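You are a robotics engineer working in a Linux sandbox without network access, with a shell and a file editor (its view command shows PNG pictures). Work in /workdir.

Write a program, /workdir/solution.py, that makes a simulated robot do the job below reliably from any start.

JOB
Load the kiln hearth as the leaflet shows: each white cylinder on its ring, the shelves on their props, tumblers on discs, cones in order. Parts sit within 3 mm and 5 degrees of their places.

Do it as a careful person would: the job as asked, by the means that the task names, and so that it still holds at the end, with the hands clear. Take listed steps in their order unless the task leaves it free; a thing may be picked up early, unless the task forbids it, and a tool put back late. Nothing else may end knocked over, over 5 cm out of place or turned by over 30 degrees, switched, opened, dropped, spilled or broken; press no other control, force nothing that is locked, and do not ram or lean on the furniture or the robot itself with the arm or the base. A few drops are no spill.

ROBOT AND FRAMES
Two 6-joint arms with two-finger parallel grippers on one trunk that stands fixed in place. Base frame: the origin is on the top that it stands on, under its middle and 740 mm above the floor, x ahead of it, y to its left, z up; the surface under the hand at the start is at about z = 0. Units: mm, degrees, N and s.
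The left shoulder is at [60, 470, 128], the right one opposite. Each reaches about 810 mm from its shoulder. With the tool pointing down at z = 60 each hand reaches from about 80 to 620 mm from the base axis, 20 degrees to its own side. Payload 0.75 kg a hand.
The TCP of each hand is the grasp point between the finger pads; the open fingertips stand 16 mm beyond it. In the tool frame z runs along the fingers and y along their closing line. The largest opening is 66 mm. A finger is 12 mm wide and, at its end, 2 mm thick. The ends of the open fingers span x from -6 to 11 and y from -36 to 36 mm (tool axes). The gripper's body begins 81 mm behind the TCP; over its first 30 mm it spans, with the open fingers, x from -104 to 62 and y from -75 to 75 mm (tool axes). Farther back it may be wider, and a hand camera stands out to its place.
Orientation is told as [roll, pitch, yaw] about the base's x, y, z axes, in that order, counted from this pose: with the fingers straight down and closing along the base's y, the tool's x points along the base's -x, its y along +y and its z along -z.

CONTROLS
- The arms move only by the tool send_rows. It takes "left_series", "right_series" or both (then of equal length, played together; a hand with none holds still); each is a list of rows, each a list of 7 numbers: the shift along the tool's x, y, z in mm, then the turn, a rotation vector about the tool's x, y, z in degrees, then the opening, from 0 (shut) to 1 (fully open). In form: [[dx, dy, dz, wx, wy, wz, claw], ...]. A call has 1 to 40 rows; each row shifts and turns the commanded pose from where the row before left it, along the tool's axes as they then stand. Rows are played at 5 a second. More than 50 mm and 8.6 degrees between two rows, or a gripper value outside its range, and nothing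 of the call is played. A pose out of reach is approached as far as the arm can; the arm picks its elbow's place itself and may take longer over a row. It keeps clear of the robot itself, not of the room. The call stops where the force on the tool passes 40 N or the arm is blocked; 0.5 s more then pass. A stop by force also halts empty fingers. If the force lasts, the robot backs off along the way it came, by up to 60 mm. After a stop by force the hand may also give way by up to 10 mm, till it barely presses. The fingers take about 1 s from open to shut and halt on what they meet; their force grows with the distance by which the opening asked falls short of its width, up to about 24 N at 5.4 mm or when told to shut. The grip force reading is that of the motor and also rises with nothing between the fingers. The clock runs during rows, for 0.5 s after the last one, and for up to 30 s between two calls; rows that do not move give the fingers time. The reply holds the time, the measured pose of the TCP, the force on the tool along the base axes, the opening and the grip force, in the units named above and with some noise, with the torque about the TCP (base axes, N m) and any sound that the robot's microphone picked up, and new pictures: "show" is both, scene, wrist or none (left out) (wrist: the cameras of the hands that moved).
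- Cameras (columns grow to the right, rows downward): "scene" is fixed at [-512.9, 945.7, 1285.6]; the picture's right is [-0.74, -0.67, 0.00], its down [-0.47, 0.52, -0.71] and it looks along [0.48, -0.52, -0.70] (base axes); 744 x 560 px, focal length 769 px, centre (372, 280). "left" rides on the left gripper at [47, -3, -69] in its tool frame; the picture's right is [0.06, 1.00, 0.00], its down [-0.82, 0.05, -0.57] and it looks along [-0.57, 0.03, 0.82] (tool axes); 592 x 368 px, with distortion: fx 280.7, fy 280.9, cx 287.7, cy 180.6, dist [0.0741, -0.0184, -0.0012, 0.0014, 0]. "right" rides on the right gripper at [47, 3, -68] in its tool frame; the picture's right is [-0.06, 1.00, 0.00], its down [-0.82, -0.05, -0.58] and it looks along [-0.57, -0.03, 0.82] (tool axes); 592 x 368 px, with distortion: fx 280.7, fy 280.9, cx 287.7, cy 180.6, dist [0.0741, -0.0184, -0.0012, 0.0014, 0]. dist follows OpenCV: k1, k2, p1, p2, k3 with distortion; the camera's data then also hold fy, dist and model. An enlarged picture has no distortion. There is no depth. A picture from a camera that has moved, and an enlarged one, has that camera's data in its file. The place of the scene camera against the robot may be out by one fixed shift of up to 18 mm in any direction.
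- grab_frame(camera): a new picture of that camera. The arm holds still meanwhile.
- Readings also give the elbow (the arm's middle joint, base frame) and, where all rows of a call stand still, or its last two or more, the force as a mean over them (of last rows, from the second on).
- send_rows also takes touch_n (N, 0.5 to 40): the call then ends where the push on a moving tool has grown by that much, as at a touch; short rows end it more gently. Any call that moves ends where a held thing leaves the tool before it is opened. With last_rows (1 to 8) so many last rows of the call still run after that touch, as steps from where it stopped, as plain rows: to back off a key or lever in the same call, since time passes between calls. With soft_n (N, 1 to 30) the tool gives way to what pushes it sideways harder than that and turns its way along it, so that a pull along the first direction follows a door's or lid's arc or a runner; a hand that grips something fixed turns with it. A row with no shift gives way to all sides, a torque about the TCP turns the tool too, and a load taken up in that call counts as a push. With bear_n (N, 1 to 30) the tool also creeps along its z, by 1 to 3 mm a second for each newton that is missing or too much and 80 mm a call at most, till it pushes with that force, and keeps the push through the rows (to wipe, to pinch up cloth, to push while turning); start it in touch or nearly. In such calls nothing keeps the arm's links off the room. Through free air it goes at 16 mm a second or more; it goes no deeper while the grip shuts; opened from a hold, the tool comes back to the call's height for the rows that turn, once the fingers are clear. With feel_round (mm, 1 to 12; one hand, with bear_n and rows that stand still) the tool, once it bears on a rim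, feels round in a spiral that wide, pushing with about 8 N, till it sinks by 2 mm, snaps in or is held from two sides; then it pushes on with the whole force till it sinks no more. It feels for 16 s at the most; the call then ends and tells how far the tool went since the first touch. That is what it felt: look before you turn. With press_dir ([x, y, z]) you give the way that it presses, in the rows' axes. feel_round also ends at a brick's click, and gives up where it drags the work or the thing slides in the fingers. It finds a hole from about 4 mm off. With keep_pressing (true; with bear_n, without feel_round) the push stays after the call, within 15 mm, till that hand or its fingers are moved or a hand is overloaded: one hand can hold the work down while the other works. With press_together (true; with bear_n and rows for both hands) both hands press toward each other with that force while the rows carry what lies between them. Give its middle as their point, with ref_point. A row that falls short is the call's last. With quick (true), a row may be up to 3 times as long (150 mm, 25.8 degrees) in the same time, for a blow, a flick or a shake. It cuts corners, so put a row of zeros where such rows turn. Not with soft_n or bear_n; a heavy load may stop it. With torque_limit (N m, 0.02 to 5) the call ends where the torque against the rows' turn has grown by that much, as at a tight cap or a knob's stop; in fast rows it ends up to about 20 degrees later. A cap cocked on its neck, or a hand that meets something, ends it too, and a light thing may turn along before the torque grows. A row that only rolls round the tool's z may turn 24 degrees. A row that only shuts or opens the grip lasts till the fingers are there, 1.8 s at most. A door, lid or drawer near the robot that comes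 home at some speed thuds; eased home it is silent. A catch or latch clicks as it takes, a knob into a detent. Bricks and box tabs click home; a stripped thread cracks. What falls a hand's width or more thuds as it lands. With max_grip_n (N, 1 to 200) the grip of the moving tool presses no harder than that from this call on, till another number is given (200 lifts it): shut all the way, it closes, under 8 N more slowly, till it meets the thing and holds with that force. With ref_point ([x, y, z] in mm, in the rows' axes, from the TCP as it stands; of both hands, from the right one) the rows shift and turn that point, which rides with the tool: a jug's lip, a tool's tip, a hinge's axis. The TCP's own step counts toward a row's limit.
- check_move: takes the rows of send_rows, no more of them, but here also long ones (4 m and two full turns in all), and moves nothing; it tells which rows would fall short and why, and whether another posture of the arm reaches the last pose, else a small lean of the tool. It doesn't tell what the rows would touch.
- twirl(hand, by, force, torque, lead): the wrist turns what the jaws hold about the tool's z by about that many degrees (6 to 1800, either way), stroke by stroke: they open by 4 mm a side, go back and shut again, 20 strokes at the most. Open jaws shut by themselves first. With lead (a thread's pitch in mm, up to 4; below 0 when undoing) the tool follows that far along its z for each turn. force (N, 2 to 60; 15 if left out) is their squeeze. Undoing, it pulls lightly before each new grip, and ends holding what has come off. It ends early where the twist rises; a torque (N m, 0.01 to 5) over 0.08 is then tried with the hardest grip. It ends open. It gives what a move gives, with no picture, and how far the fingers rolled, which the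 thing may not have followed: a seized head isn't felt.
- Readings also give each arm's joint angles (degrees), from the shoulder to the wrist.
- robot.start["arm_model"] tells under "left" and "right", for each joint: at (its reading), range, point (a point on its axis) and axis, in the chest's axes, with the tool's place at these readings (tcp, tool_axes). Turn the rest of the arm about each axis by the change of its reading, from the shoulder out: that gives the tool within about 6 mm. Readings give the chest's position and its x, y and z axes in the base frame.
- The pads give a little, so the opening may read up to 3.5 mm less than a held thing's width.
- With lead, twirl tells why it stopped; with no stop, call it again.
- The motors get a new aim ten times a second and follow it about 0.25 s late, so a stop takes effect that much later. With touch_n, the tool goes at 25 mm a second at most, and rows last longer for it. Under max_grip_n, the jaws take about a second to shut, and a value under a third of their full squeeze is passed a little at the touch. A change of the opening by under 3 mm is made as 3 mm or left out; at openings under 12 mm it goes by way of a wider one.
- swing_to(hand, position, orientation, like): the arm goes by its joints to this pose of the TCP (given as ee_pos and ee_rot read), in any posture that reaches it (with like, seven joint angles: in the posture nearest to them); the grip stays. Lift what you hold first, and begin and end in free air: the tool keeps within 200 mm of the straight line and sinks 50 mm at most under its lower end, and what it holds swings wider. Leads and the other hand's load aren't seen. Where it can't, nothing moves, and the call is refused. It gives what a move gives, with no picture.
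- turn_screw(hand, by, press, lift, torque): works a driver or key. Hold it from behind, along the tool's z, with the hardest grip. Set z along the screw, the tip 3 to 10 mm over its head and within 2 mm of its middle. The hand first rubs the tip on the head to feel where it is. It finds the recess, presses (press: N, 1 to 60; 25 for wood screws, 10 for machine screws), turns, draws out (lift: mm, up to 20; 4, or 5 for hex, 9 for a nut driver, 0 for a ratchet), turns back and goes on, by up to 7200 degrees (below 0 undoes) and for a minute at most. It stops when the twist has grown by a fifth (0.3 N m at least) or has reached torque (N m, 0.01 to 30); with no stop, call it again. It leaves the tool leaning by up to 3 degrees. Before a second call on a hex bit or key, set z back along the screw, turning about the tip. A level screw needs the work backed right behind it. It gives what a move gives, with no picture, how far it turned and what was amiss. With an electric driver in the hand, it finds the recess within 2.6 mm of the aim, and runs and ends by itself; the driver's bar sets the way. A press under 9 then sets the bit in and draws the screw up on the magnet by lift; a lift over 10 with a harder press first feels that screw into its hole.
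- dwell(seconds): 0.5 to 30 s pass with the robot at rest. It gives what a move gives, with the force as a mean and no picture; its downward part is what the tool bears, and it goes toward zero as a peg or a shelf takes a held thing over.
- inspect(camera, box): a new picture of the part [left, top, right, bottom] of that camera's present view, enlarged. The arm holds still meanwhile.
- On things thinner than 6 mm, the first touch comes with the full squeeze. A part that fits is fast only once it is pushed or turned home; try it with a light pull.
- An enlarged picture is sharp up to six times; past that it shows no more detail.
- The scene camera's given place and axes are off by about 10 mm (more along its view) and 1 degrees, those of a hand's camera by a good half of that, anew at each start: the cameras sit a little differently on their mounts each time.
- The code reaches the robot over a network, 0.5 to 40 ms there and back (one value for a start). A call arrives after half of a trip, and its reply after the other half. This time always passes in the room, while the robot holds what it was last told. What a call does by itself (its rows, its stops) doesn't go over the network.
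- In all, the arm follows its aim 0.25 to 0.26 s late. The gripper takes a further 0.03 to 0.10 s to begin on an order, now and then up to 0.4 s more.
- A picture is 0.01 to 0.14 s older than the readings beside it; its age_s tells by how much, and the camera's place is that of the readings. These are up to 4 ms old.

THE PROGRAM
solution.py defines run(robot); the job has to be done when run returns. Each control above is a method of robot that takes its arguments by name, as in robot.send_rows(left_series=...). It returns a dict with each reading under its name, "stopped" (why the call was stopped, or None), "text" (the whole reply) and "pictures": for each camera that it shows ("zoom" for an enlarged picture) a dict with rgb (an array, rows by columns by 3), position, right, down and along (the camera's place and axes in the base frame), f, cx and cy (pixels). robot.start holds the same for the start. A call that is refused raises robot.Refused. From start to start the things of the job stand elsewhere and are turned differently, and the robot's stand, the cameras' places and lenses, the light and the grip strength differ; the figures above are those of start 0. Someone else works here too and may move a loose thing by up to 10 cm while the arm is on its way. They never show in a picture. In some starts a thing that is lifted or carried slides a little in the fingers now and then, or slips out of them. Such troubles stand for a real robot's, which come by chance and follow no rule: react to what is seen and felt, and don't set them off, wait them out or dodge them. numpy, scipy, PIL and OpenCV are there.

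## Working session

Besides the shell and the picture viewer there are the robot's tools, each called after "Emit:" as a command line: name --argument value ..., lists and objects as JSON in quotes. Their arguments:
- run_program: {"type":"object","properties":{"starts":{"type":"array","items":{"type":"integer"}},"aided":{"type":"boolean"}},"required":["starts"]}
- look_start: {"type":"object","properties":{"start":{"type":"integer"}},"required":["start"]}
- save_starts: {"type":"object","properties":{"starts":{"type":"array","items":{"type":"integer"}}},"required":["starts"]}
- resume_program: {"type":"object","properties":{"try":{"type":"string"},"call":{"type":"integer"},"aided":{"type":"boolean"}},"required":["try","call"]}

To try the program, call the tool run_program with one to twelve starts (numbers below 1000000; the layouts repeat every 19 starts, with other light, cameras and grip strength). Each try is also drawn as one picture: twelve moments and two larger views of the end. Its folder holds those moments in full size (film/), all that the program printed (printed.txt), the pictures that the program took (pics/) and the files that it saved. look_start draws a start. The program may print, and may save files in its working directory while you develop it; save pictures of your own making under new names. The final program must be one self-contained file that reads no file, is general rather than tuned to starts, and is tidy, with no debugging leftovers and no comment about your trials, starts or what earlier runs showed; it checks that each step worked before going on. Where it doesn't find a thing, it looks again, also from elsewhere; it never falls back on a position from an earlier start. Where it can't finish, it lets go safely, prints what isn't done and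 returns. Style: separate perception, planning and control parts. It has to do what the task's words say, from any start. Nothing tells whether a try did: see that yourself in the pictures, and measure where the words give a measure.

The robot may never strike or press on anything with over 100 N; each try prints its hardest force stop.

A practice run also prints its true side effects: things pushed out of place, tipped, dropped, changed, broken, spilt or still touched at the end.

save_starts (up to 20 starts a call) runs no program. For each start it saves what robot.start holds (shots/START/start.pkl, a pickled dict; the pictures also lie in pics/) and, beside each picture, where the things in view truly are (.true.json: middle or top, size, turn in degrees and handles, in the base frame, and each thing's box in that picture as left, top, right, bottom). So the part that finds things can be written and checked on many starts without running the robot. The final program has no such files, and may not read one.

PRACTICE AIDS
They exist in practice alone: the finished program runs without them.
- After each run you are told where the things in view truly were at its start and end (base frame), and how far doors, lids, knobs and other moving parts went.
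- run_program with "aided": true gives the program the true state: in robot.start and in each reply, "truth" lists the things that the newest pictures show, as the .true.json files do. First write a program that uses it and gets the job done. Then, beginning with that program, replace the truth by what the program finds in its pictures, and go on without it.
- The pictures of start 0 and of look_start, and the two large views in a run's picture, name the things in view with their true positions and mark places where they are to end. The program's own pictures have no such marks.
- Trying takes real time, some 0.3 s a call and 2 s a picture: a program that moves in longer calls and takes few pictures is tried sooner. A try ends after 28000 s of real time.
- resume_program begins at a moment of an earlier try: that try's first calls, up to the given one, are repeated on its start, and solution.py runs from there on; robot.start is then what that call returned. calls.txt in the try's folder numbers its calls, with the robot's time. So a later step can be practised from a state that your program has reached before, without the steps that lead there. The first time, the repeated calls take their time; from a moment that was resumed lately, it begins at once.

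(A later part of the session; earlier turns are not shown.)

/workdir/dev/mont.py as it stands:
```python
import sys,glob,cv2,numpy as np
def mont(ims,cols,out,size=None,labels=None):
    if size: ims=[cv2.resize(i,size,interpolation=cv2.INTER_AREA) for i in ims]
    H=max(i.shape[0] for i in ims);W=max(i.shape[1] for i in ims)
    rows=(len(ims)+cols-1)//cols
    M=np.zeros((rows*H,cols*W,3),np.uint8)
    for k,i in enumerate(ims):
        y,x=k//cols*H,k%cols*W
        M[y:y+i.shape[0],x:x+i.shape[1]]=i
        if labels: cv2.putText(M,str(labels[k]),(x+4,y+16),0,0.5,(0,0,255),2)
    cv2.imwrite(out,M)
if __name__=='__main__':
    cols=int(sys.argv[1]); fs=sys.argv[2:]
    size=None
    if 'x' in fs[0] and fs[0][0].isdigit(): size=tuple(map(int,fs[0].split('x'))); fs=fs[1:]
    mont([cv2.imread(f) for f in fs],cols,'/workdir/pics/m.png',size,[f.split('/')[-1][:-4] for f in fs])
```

```bash
cd /workdir && ls && cat src/a_geometry.py
```

```text
dev
layouts.txt
pics
runs
shots
solution.py
src
start0
"""Load the kiln hearth as the leaflet shows.

Sections: geometry, models of the things and of the robot, perception, planning, control, the job.
Lengths are in mm and angles in degrees. A pose is a 4 x 4 matrix; a twist is a shift followed by a
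rotation vector, both along the base axes.
"""
import itertools
from dataclasses import dataclass, field
from functools import cached_property

import cv2
import numpy as np
from scipy.optimize import least_squares
from scipy.spatial import ConvexHull
from scipy.spatial.transform import Rotation

# ======================================================================================================
# Geometry
# ======================================================================================================

X, Y, Z = np.eye(3)


def unit(v):
    v = np.asarray(v, float)
    return v / np.maximum(np.linalg.norm(v, axis=-1, keepdims=True), 1e-12)


def cross(a, b):
    return a[..., [1, 2, 0]] * b[..., [2, 0, 1]] - a[..., [2, 0, 1]] * b[..., [1, 2, 0]]


def dot(a, b):
    return np.einsum("...i,...i->...", a, b)


def turn(rotation_vector):
    return cv2.Rodrigues(np.radians(np.asarray(rotation_vector, float)))[0]


def turn_vector(matrix):
    return Rotation.from_matrix(matrix).as_rotvec(degrees=True)


def angle_between(a, b):
    return np.degrees(np.arccos(np.clip(dot(unit(a), unit(b)), -1, 1)))


def make_pose(rotation=np.eye(3), position=(0, 0, 0)):
    pose = np.eye(4)
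    pose[:3, :3], pose[:3, 3] = rotation, position
    return pose


def flat_pose(x, y, z, yaw=0.0):
    return make_pose(turn(Z * yaw), (x, y, z))


def yaw_of(pose):
    return np.degrees(np.arctan2(pose[1, 0] - pose[0, 1], pose[0, 0] + pose[1, 1]))


def inverse(pose):
    return make_pose(pose[:3, :3].T, -pose[:3, :3].T @ pose[:3, 3])


def transform(pose, points):
    return points @ pose[:3, :3].T + pose[:3, 3]


def shifted(pose, shift):
    return make_pose(pose[:3, :3], pose[:3, 3] + shift)


def motion(twist, pivot):
    """The rigid motion that turns about the pivot and shifts it by the twist."""
    rotation = turn(twist[3:])
    return make_pose(rotation, pivot + twist[:3] - rotation @ pivot)


def twist_between(start, end, pivot=None):
    """The twist about the pivot (the start's origin if none) that takes one pose to the other."""
    pivot = start[:3, 3] if pivot is None else pivot
    change = end @ inverse(start)
    return np.concatenate([transform(change, pivot) - pivot, turn_vector(change[:3, :3])])


def blend(start, end, share):
    return motion(twist_between(start, end) * share, start[:3, 3]) @ start


def rectangle(size_x, size_y, x=0.0, y=0.0):
    return np.array([[1, -1], [1, 1], [-1, 1], [-1, -1]]) * [size_x / 2, size_y / 2] + [x, y]


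def polygon(radius, corners, x=0.0, y=0.0):
    angles = np.arange(corners) * 2 * np.pi / corners
    return np.column_stack([np.cos(angles), np.sin(angles)]) * radius + [x, y]


def at_height(outline, z):
    return np.column_stack([outline, np.full(len(outline), float(z))])


def along(start, end, spacing):
    count = max(2, int(round(np.linalg.norm(end - start) / spacing)))
    return start + np.outer((np.arange(count) + 0.5) / count, end - start)


class Solid:
    """A convex solid, as its corners and its faces' planes."""

    def __init__(self, corners):
        hull = ConvexHull(corners)
        self.corners = np.asarray(corners, float)[hull.vertices]
        self.planes = np.unique(hull.equations.round(5) + 0.0, axis=0)
        self.triangles = np.asarray(corners, float)[hull.simplices]
        self.centre = (self.corners.min(0) + self.corners.max(0)) / 2
        self.radius = np.linalg.norm(self.corners - self.centre, axis=1).max()

    def distance(self, points):
        return (points @ self.planes[:, :3].T + self.planes[:, 3]).max(-1)

    def blocks(self, points, eye, margin):
        """Which points the solid, grown by the margin, hides from the eye."""
        rays = eye - points
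        near = np.linalg.norm(cross(unit(rays), self.centre - points), axis=1) < self.radius + 2 * abs(margin)
        hidden = np.zeros(len(points), bool)
        if near.any():
            outside = points[near] @ self.planes[:, :3].T + self.planes[:, 3] - margin
            rate = rays[near] @ self.planes[:, :3].T
            crossing = -outside / np.where(np.abs(rate) < 1e-9, 1e-9, rate)
            enter = np.where(rate <= -1e-9, crossing, 0).max(1)
            leave = np.where(rate > -1e-9, crossing, 1).min(1)
            hidden[near] = np.maximum(enter, 0) < np.minimum(leave, 1)
        return hidden

    def surface(self, spacing):
        """Points spread over the surface, no farther apart than about the spacing."""
        points = []
        for a, b, c in self.triangles:
            steps = int(np.ceil(max(map(np.linalg.norm, (b - a, c - a, c - b))) / spacing * 2))
            i, j = np.triu_indices(steps + 1)
            points.append(a + np.outer(i / steps, b - a) + np.outer(1 - j / steps, c - a))
        points = np.vstack(points)
        _, first = np.unique(np.floor(points / spacing), axis=0, return_index=True)
        return np.vstack([self.corners, points[first]])


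def block(low, high):
    return Solid(np.array(list(itertools.product(*zip(low, high))), float))


class Shape:
    """A thing's model: convex solids, and samples of the edges that a camera can see on it.

    A sample has a core point, a tangent, the normals of the two faces that meet there, the radius by which
    the edge is rounded, a weight and, where it is known, the direction towards its brighter side.
    """

    def __init__(self, spacing=2.5):
        self.spacing = spacing
        self.solids = []
        self.samples = np.zeros((0, 18))

    def add_edge(self, core, tangent, face_a, face_b, radius=0.0, weight=1.0, bright=(0, 0, 0), side=0):
        columns = [np.broadcast_to(v, core.shape) for v in (core, tangent, face_a, face_b, bright)]
        columns += [np.full((len(core), 1), float(v)) for v in (radius, weight, side)]
        self.samples = np.vstack([self.samples, np.hstack(columns)])
        return self

    def add_prism(self, bottom, top, radius=0.0, weights=(0.5, 1.0, 1.0)):
        """A solid between two outlines; the weights are those of its bottom, side and top edges."""
        self.solids.append(Solid(np.vstack([bottom, top])))
        axis = unit(cross(top[1] - top[0], top[2] - top[1]))
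        walls = unit(cross(np.roll(bottom, -1, 0) - bottom, top - bottom))
        for i, wall in enumerate(walls):
            j = (i + 1) % len(walls)
            edges = ((bottom[i], bottom[j], -axis), (bottom[j], top[j], walls[j]), (top[i], top[j], axis))
            for (start, end, face), weight in zip(edges, weights):
                if weight:
                    inward = (wall + face) / (1 + wall @ face)
                    core = along(start, end, self.spacing) - radius * inward
                    self.add_edge(core, unit(end - start), wall, face, radius, weight)
        return self

    def add_box(self, outline, low, high, radius=0.0, weights=(0.5, 1.0, 1.0)):
        return self.add_prism(at_height(outline, low), at_height(outline, high), radius, weights)

    def circle(self, radius, x, y, z):
        outward = at_height(polygon(1, int(2 * np.pi * radius / self.spacing)), 0)
        return outward * radius + [x, y, z], cross(Z, outward), outward

    def add_cylinder(self, radius, height, foot, lip, wall=0.0):
        """An upright cylinder about the origin with rounded foot and lip; hollow if a wall is given."""
        outline = polygon(radius, 20)
        self.solids.append(Solid(np.vstack([at_height(outline, -height / 2), at_height(outline, height / 2)])))
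        core, tangent, outward = self.circle(radius - foot, 0, 0, foot - height / 2)
        self.add_edge(core, tangent, outward, -Z, foot, 0.7)
        core, tangent, outward = self.circle(radius - lip, 0, 0, height / 2 - lip)
        self.add_edge(core, tangent, outward, Z, lip)
        if wall:
            core, tangent, outward = self.circle(radius - wall + lip, 0, 0, height / 2 - lip)
            self.add_edge(core, tangent, -outward, Z, lip)
        axis = along(Z * (foot - height / 2), Z * (height / 2 - lip), self.spacing)
        for side in (1, -1):
            self.add_edge(axis, Z, np.zeros(3), np.zeros(3), radius, side=side)
        return self

    def add_ring(self, radius, width, x, y, z):
        """A dark ring drawn on a level face."""
        for side in (1, -1):
            core, tangent, outward = self.circle(radius + side * width / 2, x, y, z)
            self.add_edge(core, tangent, Z, Z, bright=side * outward)
        return self

    def add_recess(self, outline, z, weight):
        """The mouth of a recess in a level face."""
        corners = at_height(outline, z)
        for start, end in zip(corners, np.roll(corners, -1, 0)):
            tangent = unit(end - start)
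            self.add_edge(along(start, end, self.spacing), tangent, Z, Z, 0, weight, cross(tangent, Z))
        return self

    @property
    def corners(self):
        return np.vstack([solid.corners for solid in self.solids])

    def thinned(self, count):
        """The same shape with at most so many edge samples."""
        thin = Shape(self.spacing)
        thin.solids = self.solids
        thin.samples = self.samples[np.unique(np.linspace(0, len(self.samples) - 1, count).astype(int))]
        return thin

    def edges_seen_from(self, eye):
        """The samples as seen from an eye in the shape's frame, and which of them face it."""
        core, tangent, face_a, face_b, bright = (self.samples[:, i:i + 3] for i in range(0, 15, 3))
        radius, weight, side = self.samples[:, 15:].T
        sight = unit(eye[..., None, :] - core)
        a, b = dot(face_a, sight), dot(face_b, sight)
        across = unit(cross(np.broadcast_to(tangent, sight.shape), sight))
        middle = unit(face_a + face_b)
        outward = across * np.where(side != 0, side, np.sign(dot(across, middle)))[..., None]
        outline = (a * b < 0) | (side != 0)
        crease = (a > 0.03) & (b > 0.03)
        points = core + radius[:, None] * np.where(outline[..., None], outward, middle)
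        weight = weight * np.where(outline, 1.0, np.where(radius > 0.7, 0.3, 1.0) * crease)
        return points, tangent, outward * outline[..., None], bright, weight


@dataclass(eq=False)
class Body:
    """A shape at a pose."""
    shape: Shape
    pose: np.ndarray

    @property
    def position(self):
        return self.pose[:3, 3]

    @property
    def corners(self):
        return transform(self.pose, self.shape.corners)

    def hides(self, points, eye, margin):
        local = inverse(self.pose)
        points, eye = transform(local, points), transform(local, eye)
        return np.any([solid.blocks(points, eye, margin) for solid in self.shape.solids], axis=0)

    def distance(self, points):
        points = transform(inverse(self.pose), points)
        return np.min([solid.distance(points) for solid in self.shape.solids], axis=0)
```

```bash
cd /workdir && cat src/c_vision.py && cat dev/lib.py && cat dev/kin.py
```

```text
# ======================================================================================================
# Perception: pictures and the fitting of models to their edges
# ======================================================================================================

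FAINT_EDGE = 0.022     # change of colour per pixel, as a share of the brightness, at which an edge begins to count
EDGE_ERROR = 0.9       # pixels; generous, since the errors of neighbouring samples are alike


def camera_pose(picture):
    left, _, right = np.linalg.svd(np.column_stack([picture["right"], picture["down"], picture["along"]]))
    return make_pose(left @ right, picture["position"])


def sample(image, pixels):
    pixels = pixels.astype(np.float32).reshape(-1, pixels.shape[-2], 2) if pixels.ndim > 2 else pixels[None]
    return cv2.remap(image, pixels.astype(np.float32), None, cv2.INTER_LINEAR, borderMode=cv2.BORDER_CONSTANT)


class View:
    """An undistorted picture with its camera's pose and the robot's own bodies that may block it."""

    def __init__(self, picture, pose, blockers=()):
        self.rgb = np.asarray(picture["rgb"], np.uint8)
        self.focal = float(picture["f"])
        self.centre = np.array([picture["cx"], picture["cy"]]) - 0.5
        self.size = np.array(self.rgb.shape[1::-1])
        self.pose = pose
        self.blockers = list(blockers)
        self.colour = cv2.GaussianBlur(self.rgb.astype(np.float32), (0, 0), 0.8)
        level = 8 * (cv2.blur(self.colour.mean(2), (7, 7)) + 40)[..., None]
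        dx = cv2.Sobel(self.colour, cv2.CV_32F, 1, 0) / level
        dy = cv2.Sobel(self.colour, cv2.CV_32F, 0, 1) / level
        self.tensor = cv2.GaussianBlur(np.dstack([dot(dx, dx), dot(dx, dy), dot(dy, dy)]), (0, 0), 0.8)
        self.slope = np.dstack([dx.sum(2), dy.sum(2)])
        self.charts = {}

    @property
    def eye(self):
        return self.pose[:3, 3]

    @cached_property
    def clear(self):
        """A coarse map of the picture: 1 where the robot does not block it."""
        columns, rows = (np.linspace(0, size, size // 6, endpoint=False) + 3 for size in self.size)
        pixels = np.stack(np.meshgrid(columns, rows), -1)
        ground = self.on_level(pixels.reshape(-1, 2), 0.0)
        blocked = np.any([body.hides(ground, self.eye, 1.5) for body in self.blockers] + [ground[:, 0] > 1e4], axis=0)
        return (~blocked).reshape(pixels.shape[:2]).astype(np.float32)

    def project(self, points):
        """Pixels and depths of points."""
        local = (points - self.eye) @ self.pose[:3, :3]
        return self.focal * local[..., :2] / np.maximum(local[..., 2:], 1.0) + self.centre, local[..., 2]

    def rays(self, pixels):
        flat = (np.asarray(pixels, float) - self.centre) / self.focal
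        return np.concatenate([flat, np.ones_like(flat[..., :1])], -1) @ self.pose[:3, :3].T

    def on_level(self, pixels, z):
        rays = self.rays(pixels)
        return self.eye + rays * ((z - self.eye[2]) / np.minimum(rays[..., 2:], -1e-3))

    def contains(self, points, border=3):
        pixels, depth = self.project(points)
        return (depth > 20) & np.all((pixels > border) & (pixels < self.size - 1 - border), axis=-1)

    def sees(self, points, others=(), margin=1.0):
        seen = self.contains(points)
        for body in [*self.blockers, *others]:
            if seen.any():
                seen[seen] = ~body.hides(points[seen] + 2.5 * margin * unit(self.eye - points[seen]), self.eye, margin)
        return seen

    def edge_normals(self, points, tangents):
        """Pixels of edge points, the edges' normals in the picture, and the pixels moved per mm of shift."""
        pixels, depth = self.project(points)
        step = unit(self.project(points + 0.1 * tangents)[0] - pixels)
        normals = step[..., ::-1] * [1, -1]
        inward = -dot(normals, pixels - self.centre)[..., None] / self.focal
        gain = np.concatenate([normals, inward], -1) * (self.focal / np.maximum(depth, 1.0))[..., None]
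        return pixels, normals, gain @ self.pose[:3, :3].T

    def edge_strength(self, pixels, normals):
        """How strongly the colour changes along the normals (and not across them) at rows of pixels."""
        nx, ny = normals[:, :1], normals[:, 1:]
        xx, xy, yy = np.moveaxis(sample(self.tensor, pixels), -1, 0)
        across = nx * nx * xx + 2 * nx * ny * xy + ny * ny * yy
        return np.sqrt(np.maximum(4 * across - 3 * (xx + yy), 0))


@dataclass
class Edges:
    """Edge samples in the base frame."""
    points: np.ndarray
    tangents: np.ndarray
    outward: np.ndarray
    bright: np.ndarray
    weights: np.ndarray


def visible_edges(view, bodies, others=(), shift=np.eye(4)):
    """The edge samples of the bodies, moved by the shift, that the view shows."""
    moved = [Body(body.shape, shift @ body.pose) for body in bodies]
    found = []
    for body in moved:
        eye = transform(inverse(body.pose), view.eye)
        points, *directions, weights = body.shape.edges_seen_from(eye)
        keep = (weights > 0) & view.contains(transform(body.pose, points))
        if len(body.shape.solids) > 1 and keep.any():
            lifted = points[keep] + 0.5 * unit(eye - points[keep])
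            keep[keep] = ~np.any([solid.blocks(lifted, eye, -0.8) for solid in body.shape.solids], axis=0)
        if keep.any():
            keep[keep] = view.sees(transform(body.pose, points[keep]), [*others, *(b for b in moved if b is not body)])
        found.append([transform(body.pose, points[keep]), *(d[keep] @ body.pose[:3, :3].T for d in directions),
                      weights[keep]])
    return Edges(*(np.concatenate(column) for column in zip(*found)))


def match_edges(view, edges, shift, reach):
    """For each sample: the pixels to the likeliest picture edge within the reach (mm), and how sure it is."""
    points, rotation = transform(shift, edges.points), shift[:3, :3]
    pixels, normals, gain = view.edge_normals(points, edges.tangents @ rotation.T)
    spread = np.clip(0.5 * reach * np.linalg.norm(gain, axis=1), 1.0, 30.0)[:, None]
    span = int(2 * spread.max()) + 2
    offsets = np.arange(-span, span + 1.0)
    rows = pixels[:, None] + offsets[:, None] * normals[:, None]
    strength = view.edge_strength(rows, normals)
    brighter = np.sign(dot(gain, edges.bright @ rotation.T))[:, None]
    before, middle, after = strength[:, :-2], strength[:, 1:-1], strength[:, 2:]
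    peaks = (middle > before) & (middle >= after) & (np.abs(offsets[1:-1]) < 2 * spread + 1)
    peaks &= brighter * dot(sample(view.slope, rows)[:, 1:-1], normals[:, None]) >= 0
    rating = peaks * middle ** 0.7 * np.exp(-0.5 * (offsets[1:-1] / spread) ** 2)
    best = np.arange(len(points)), rating.argmax(1)
    curve = np.minimum(before[best] - 2 * middle[best] + after[best], -1e-9)
    distance = offsets[1:-1][best[1]] + np.clip(0.5 * (before[best] - after[best]) / curve, -0.5, 0.5)
    sure = peaks[best] * middle[best] ** 2 / (middle[best] ** 2 + FAINT_EDGE ** 2)
    return points, gain, distance, sure, spread[:, 0]


@dataclass
class Fit:
    """The motion that brings models onto the pictures, and how well the pictures bear it out."""
    shift: np.ndarray
    pivot: np.ndarray
    information: np.ndarray
    support: float
    evidence: float


def register(views, bodies, pivot, spread, reach, others=(), start=np.eye(4)):
    """Find the rigid motion of the bodies that best lays their edges on those in the views.

    The spread says how far the motion may be expected to go: six standard deviations or their covariance.
    """
    spread = np.asarray(spread, float)
    prior = np.diag(spread ** -2.0) if spread.ndim == 1 else np.linalg.inv(spread)
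    twist = twist_between(np.eye(4), start, pivot)
    reaches = [reach * 0.6 ** i for i in range(12) if reach * 0.6 ** i > 0.6] + [0.6, 0.5]
    for stage, reach in enumerate(reaches):
        shift = motion(twist, pivot)
        if stage in (0, len(reaches) // 2):
            seen = [(view, visible_edges(view, bodies, others, shift)) for view in views]
            seen, seen_at = [(view, edges) for view, edges in seen if len(edges.points)], inverse(shift)
        if not seen:
            return Fit(start, pivot, np.zeros((6, 6)), 0.0, 0.0)
        matches = [match_edges(view, edges, shift @ seen_at, reach) for view, edges in seen]
        points, gain, distance, sure, width = (np.concatenate(column) for column in zip(*matches))
        weights = np.concatenate([edges.weights for _, edges in seen])
        jacobian = np.hstack([gain, np.radians(cross(points - pivot - twist[:3], gain))])
        noise = np.maximum(EDGE_ERROR, 0.2 * np.linalg.norm(gain, axis=1))
        step = np.zeros(6)
        for narrowing in (1.5, 0.8, 0.6, 0.5):
            miss = (distance - jacobian @ step) / np.maximum(narrowing * width, 0.7)
            trust = weights * sure / (1 + miss ** 2) ** 2 / noise ** 2
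            information = jacobian.T @ (jacobian * trust[:, None])
            step = np.linalg.solve(information + prior, jacobian.T @ (trust * distance) - prior @ twist)
        twist = np.concatenate([twist[:3] + step[:3], turn_vector(turn(step[3:]) @ turn(twist[3:]))])
    agree = weights * sure * np.exp(-0.5 * ((distance - jacobian @ step) / (1.2 * noise)) ** 2)
    return Fit(motion(twist, pivot), pivot, information, agree.sum() / weights.sum(), agree.sum())


DIRECTIONS = 12


def edge_chart(view, cell):
    """Per edge direction and cell of pixels: how far the picture speaks for (+) or against (-) an edge there."""
    if cell not in view.charts:
        xx, xy, yy = np.moveaxis(view.tensor, -1, 0)
        angles = np.arange(DIRECTIONS) * np.pi / DIRECTIONS
        kernel = np.ones((cell, cell), np.uint8)
        layers = []
        for c, s in zip(np.cos(angles).astype(np.float32), np.sin(angles).astype(np.float32)):
            power = np.maximum(8 * (c * c * xx + 2 * c * s * xy + s * s * yy) - 7 * (xx + yy), 0)
            power = cv2.dilate(power, kernel, anchor=(0, 0))[::cell, ::cell]
            layer = power / (power + FAINT_EDGE ** 2)
            layer = np.maximum(layer, 0.6 * cv2.dilate(layer, np.ones((3, 3), np.uint8)))
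            layers.append(layer - 0.6 * cv2.blur(layer, (11, 11)) - 0.2)
        chart = np.array(layers, np.float32)
        chart *= cv2.resize(view.clear, chart.shape[:0:-1], interpolation=cv2.INTER_AREA)
        view.charts[cell] = np.pad(chart, ((0, 0), (1, 1), (1, 1)))
    return view.charts[cell]


def rate_poses(view, shape, poses, offsets, step, samples=70):
    """The evidence in one view for the shape at each pose (rows) moved by each offset (columns)."""
    rotations, positions = poses[:, :3, :3], poses[:, :3, 3]
    depth = view.project(positions.mean(0))[1]
    if depth < 40:
        return np.zeros((len(poses), len(offsets)))
    cell = int(np.clip(round(step * view.focal / depth), 1, 24))
    chart = edge_chart(view, cell)
    eyes = np.einsum("kji,kj->ki", rotations, view.eye - positions)
    points, tangents, _, _, weights = shape.thinned(2 * samples).edges_seen_from(eyes)
    strongest = np.argsort(-weights, axis=1, kind="stable")[:, :int((weights > 0).sum(1).max())]
    weights = np.take_along_axis(weights, strongest, 1).astype(np.float32)
    points = np.take_along_axis(points, strongest[..., None], 1) @ rotations.transpose(0, 2, 1) + positions[:, None]
    normals = view.edge_normals(points, tangents[strongest] @ rotations.transpose(0, 2, 1))[1]
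    layer = np.round(np.arctan2(normals[..., 1], normals[..., 0]) / np.pi * DIRECTIONS).astype(np.int32) % DIRECTIONS
    local = ((points - view.eye) @ view.pose[:3, :3]).astype(np.float32)
    moves = (offsets @ view.pose[:3, :3]).astype(np.float32)
    origin = ((view.centre + 0.5) / cell + 1).astype(np.float32)
    _, height, width = chart.shape
    ratings = np.empty((len(poses), len(offsets)))
    batch = max(1, 100000 // (len(offsets) * local.shape[1]))
    for first in range(0, len(poses), batch):
        rows = slice(first, first + batch)
        x, y, z = (local[rows, None, :, i] + moves[:, i, None] for i in range(3))
        scale = np.float32(view.focal / cell) / np.maximum(z, 10)
        column = np.clip(x * scale + origin[0], 0, width - 1).astype(np.int32)
        row = np.clip(y * scale + origin[1], 0, height - 1).astype(np.int32)
        found = chart.ravel()[(layer[rows, None] * height + row) * width + column]
        ratings[rows] = (found @ weights[rows, :, None])[..., 0]
    return ratings
import glob,pickle,sys,time
for _f in sorted(glob.glob('/workdir/src/*.py')):
    exec(compile(open(_f).read(),_f,'exec'),globals())
from mont import mont
np.set_printoptions(precision=2,suppress=True,linewidth=180)
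def undist(p):
    if 'dist' not in p: return p
    K=np.array([[p['f'],0,p['cx']-.5],[0,p['fy'],p['cy']-.5],[0,0,1]]);K2=K.copy();K2[1,1]=p['f']
    return {**p,'rgb':cv2.undistort(p['rgb'],K,np.array(p['dist']),None,K2)}
def draw(view,bodies,others=(),col=(0,0,255),im=None,k=1):
    if im is None: im=cv2.resize(view.rgb[:,:,::-1],None,fx=k,fy=k,interpolation=cv2.INTER_CUBIC)
    if not bodies: return im
    e=visible_edges(view,bodies,others)
    for u,w in zip(view.project(e.points)[0],e.weights):
        u=(u+.5)*k-.5
        cv2.circle(im,(int(u[0]*16),int(u[1]*16)),14,col if w>0.4 else (255,0,255),-1,cv2.LINE_AA,4)
    return im
import numpy as np, pickle, cv2
from scipy.spatial.transform import Rotation as Ro
R0=np.diag([-1.,1,-1])
def rot(rpy): return Ro.from_euler('xyz',rpy,degrees=True).as_matrix()@R0
def rv(v): return cv2.Rodrigues(np.array(v,float))[0]
def logR(R): return Ro.from_matrix(R).as_rotvec()
def Rx(a): return rv([np.radians(a),0,0])
def Ry(a): return rv([0,np.radians(a),0])
def Rz(a): return rv([0,0,np.radians(a)])
def T(R=np.eye(3),p=(0,0,0)):
    M=np.eye(4); M[:3,:3]=R; M[:3,3]=p; return M
SG={'left':1,'right':-1}
LIM=np.array([[-175,175],[-104,70],[2,178],[-175,175],[-105,126],[-175,175]],float)
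def fk(h,q,frames=False):
    s=SG[h]
    # q: waist, shoulder, elbow, roll, pitch, roll2
    F=[]
    M=T(Rz(-s*q[0]),(60,470*s,128)); F.append(M)
    M=M@T(Ry(q[1])); F.append(M)
    M=M@T(Ry(q[2]-90),(60,0,300)); F.append(M)
    M=M@T(Rx(-s*q[3]),(200,0,0)); F.append(M)
    M=M@T(Ry(q[4]),(100,0,0)); F.append(M)
    M=M@T(Rx(-s*q[5]),(105,0,0)); F.append(M)
    M=M@T(Ry(90),(95,0,0))@T(Rz(0))
    return (M,F) if frames else M
def q6(r,h): 
    a=r[h+'_joint angles']; return np.array([a[0],a[1],a[3],a[4],a[5],a[6]])
def pose(r,h): return T(rot(r[h+'_ee_rot']),r[h+'_ee_pos'])
def rows(A,B,claw,step=30,turn=6):
    p0,Ra,p1,Rb=A[:3,3],A[:3,:3],B[:3,3],B[:3,:3]
    v=logR(Ra.T@Rb)
    n=int(max(1,np.ceil(np.linalg.norm(p1-p0)/step),np.ceil(np.degrees(np.linalg.norm(v))/turn)))
    out=[];R=Ra
    for i in range(n):
        out.append([*(R.T@(p1-p0)/n),*np.degrees(v/n),claw]); R=R@rv(v/n)
    return [[float(x) for x in r] for r in out]
def ik(h,M,flip=False):
    s=SG[h]
    w=M[:3,3]-200*M[:3,2]-np.array([60,470*s,128])
    az=np.degrees(np.arctan2(w[1],w[0])); r=np.hypot(w[0],w[1]); d=np.hypot(r,w[2])
    L1=np.hypot(60,300);L2=300;a0=np.degrees(np.arctan2(60,300))
    c=(d*d-L1*L1-L2*L2)/(2*L1*L2)
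    if abs(c)>1: return None
    b=np.degrees(np.arccos(c))
    q2=np.degrees(np.arctan2(r,w[2]))-np.degrees(np.arctan2(L2*np.sin(np.radians(b)),L1+L2*c))-a0
    q3=b+a0
    W=(Rz(az)@Ry(q2+q3-90)).T@M[:3,:3]@Ry(-90)
    p=np.degrees(np.arccos(np.clip(W[0,0],-1,1)))
    a=np.degrees(np.arctan2(W[1,0],-W[2,0])); e=np.degrees(np.arctan2(W[0,1],W[0,2]))
    if flip: p=-p; a=(a+360)%360-180; e=(e+360)%360-180
    return np.array([-s*az,q2,q3,-s*a,p,-s*e])
class Dev:
    def __init__(s,robot):
        s.robot=robot; s.r=robot.start; s.cmd={h:pose(s.r,h) for h in SG}; s.log=[('start',None,robot.start)]; s.claw={'left':1.,'right':1.}
    def go(s,h,M,show='none',claw=None,rest=1,**kw):
        if claw is not None: s.claw[h]=claw
        step=kw.pop('step',30); turn=kw.pop('turn',6)
        R=rows(s.cmd[h],M,s.claw[h],step,turn)+[[0]*6+[s.claw[h]]]*rest
        for i in range(0,len(R),40):
            s.r=s.robot.send_rows(**{h+'_series':R[i:i+40]},show=show if i+40>=len(R) else 'none',**kw)
        s.cmd[h]=M.copy()
        if 'short' in s.r['text'] or s.r['stopped']: print([l for l in s.r['text'].split('\n') if 'short' in l],s.r['stopped'])
        s.log.append(('go',(h,M.copy()),s.r)); return s.r
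    def zoom(s,cam,box):
        z=s.robot.inspect(camera=cam,box=[int(b) for b in box]); s.log.append(('zoom',(cam,box),z)); return z['pictures']['zoom']
    def grab(s,cam):
        z=s.robot.grab_frame(camera=cam); s.log.append(('grab',cam,z)); return z['pictures'][cam]
    def zoom_at(s,cam,pic,X,k=6):
        u=proj(pic,np.array(X,float)); H,W=pic['rgb'].shape[:2]
        x0=np.clip(u[0]-W/k/2,0,W-W/k-1); y0=np.clip(u[1]-H/k/2,0,H-H/k-1)
        return s.zoom(cam,[x0,y0,x0+W/k,y0+H/k])
    def save(s): pickle.dump(s.log,open('log.pkl','wb'))
def camR(p): return np.array([p['right'],p['down'],p['along']]).T
def proj(p,X):
    c=(X-p['position'])@camR(p); return np.stack([p['f']*c[...,0]/c[...,2]+p['cx'],p.get('fy',p['f'])*c[...,1]/c[...,2]+p['cy']],-1)
def P(p,rpy): return T(rot(rpy),p)
def camC(r,h):
    p=r['pictures'][h]; U,_,V=np.linalg.svd(camR(p)); return np.linalg.inv(pose(r,h))@T(U@V,p['position'])
def ok(q,m=5): return q is not None and np.all(q>LIM[:,0]+m) and np.all(q<LIM[:,1]-m) and q[2]>22
def look(C,eye,target,spin,up=0):
    z=np.array(target,float)-eye; z/=np.linalg.norm(z)
    x=Rz(spin)@np.array([0,1.,0]); x-=z*(x@z); x/=np.linalg.norm(x)
    return T(np.array([x,np.cross(z,x),z]).T@Rx(-up),eye)@np.linalg.inv(C)
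def jgo(s,h,M,show='none',claw=None,rest=1):
    if claw is not None: s.claw[h]=claw
    qa=ik(h,s.cmd[h]); qb=ik(h,M); R=[]; A=s.cmd[h]
    n=int(np.ceil(max(np.abs(qb-qa).max()/4,np.linalg.norm(M[:3,3]-A[:3,3])/30,1)))
    for i in range(1,n+1):
        B=fk(h,qa+(qb-qa)*i/n); R+=rows(A,B,s.claw[h],45,8); A=B
    R+=[[0]*6+[s.claw[h]]]*rest
    for i in range(0,len(R),40):
        s.r=s.robot.send_rows(**{h+'_series':R[i:i+40]},show=show if i+40>=len(R) else 'none')
    s.cmd[h]=M.copy()
    if 'short' in s.r['text'] or s.r['stopped']: print([l for l in s.r['text'].split('\n') if 'short' in l],s.r['stopped'])
    s.log.append(('go',(h,M.copy()),s.r)); return s.r
Dev.jgo=jgo
def lowest(h,qa,qb):
    pts=np.array([[0,36,16,1],[0,-36,16,1],[-104,75,-81,1],[-104,-75,-81,1],[62,75,-81,1],[62,-75,-81,1]]).T
    W=np.hstack([(fk(h,qa+(qb-qa)*t)@pts)[:3] for t in np.linspace(0,1,15)])
    return W
```

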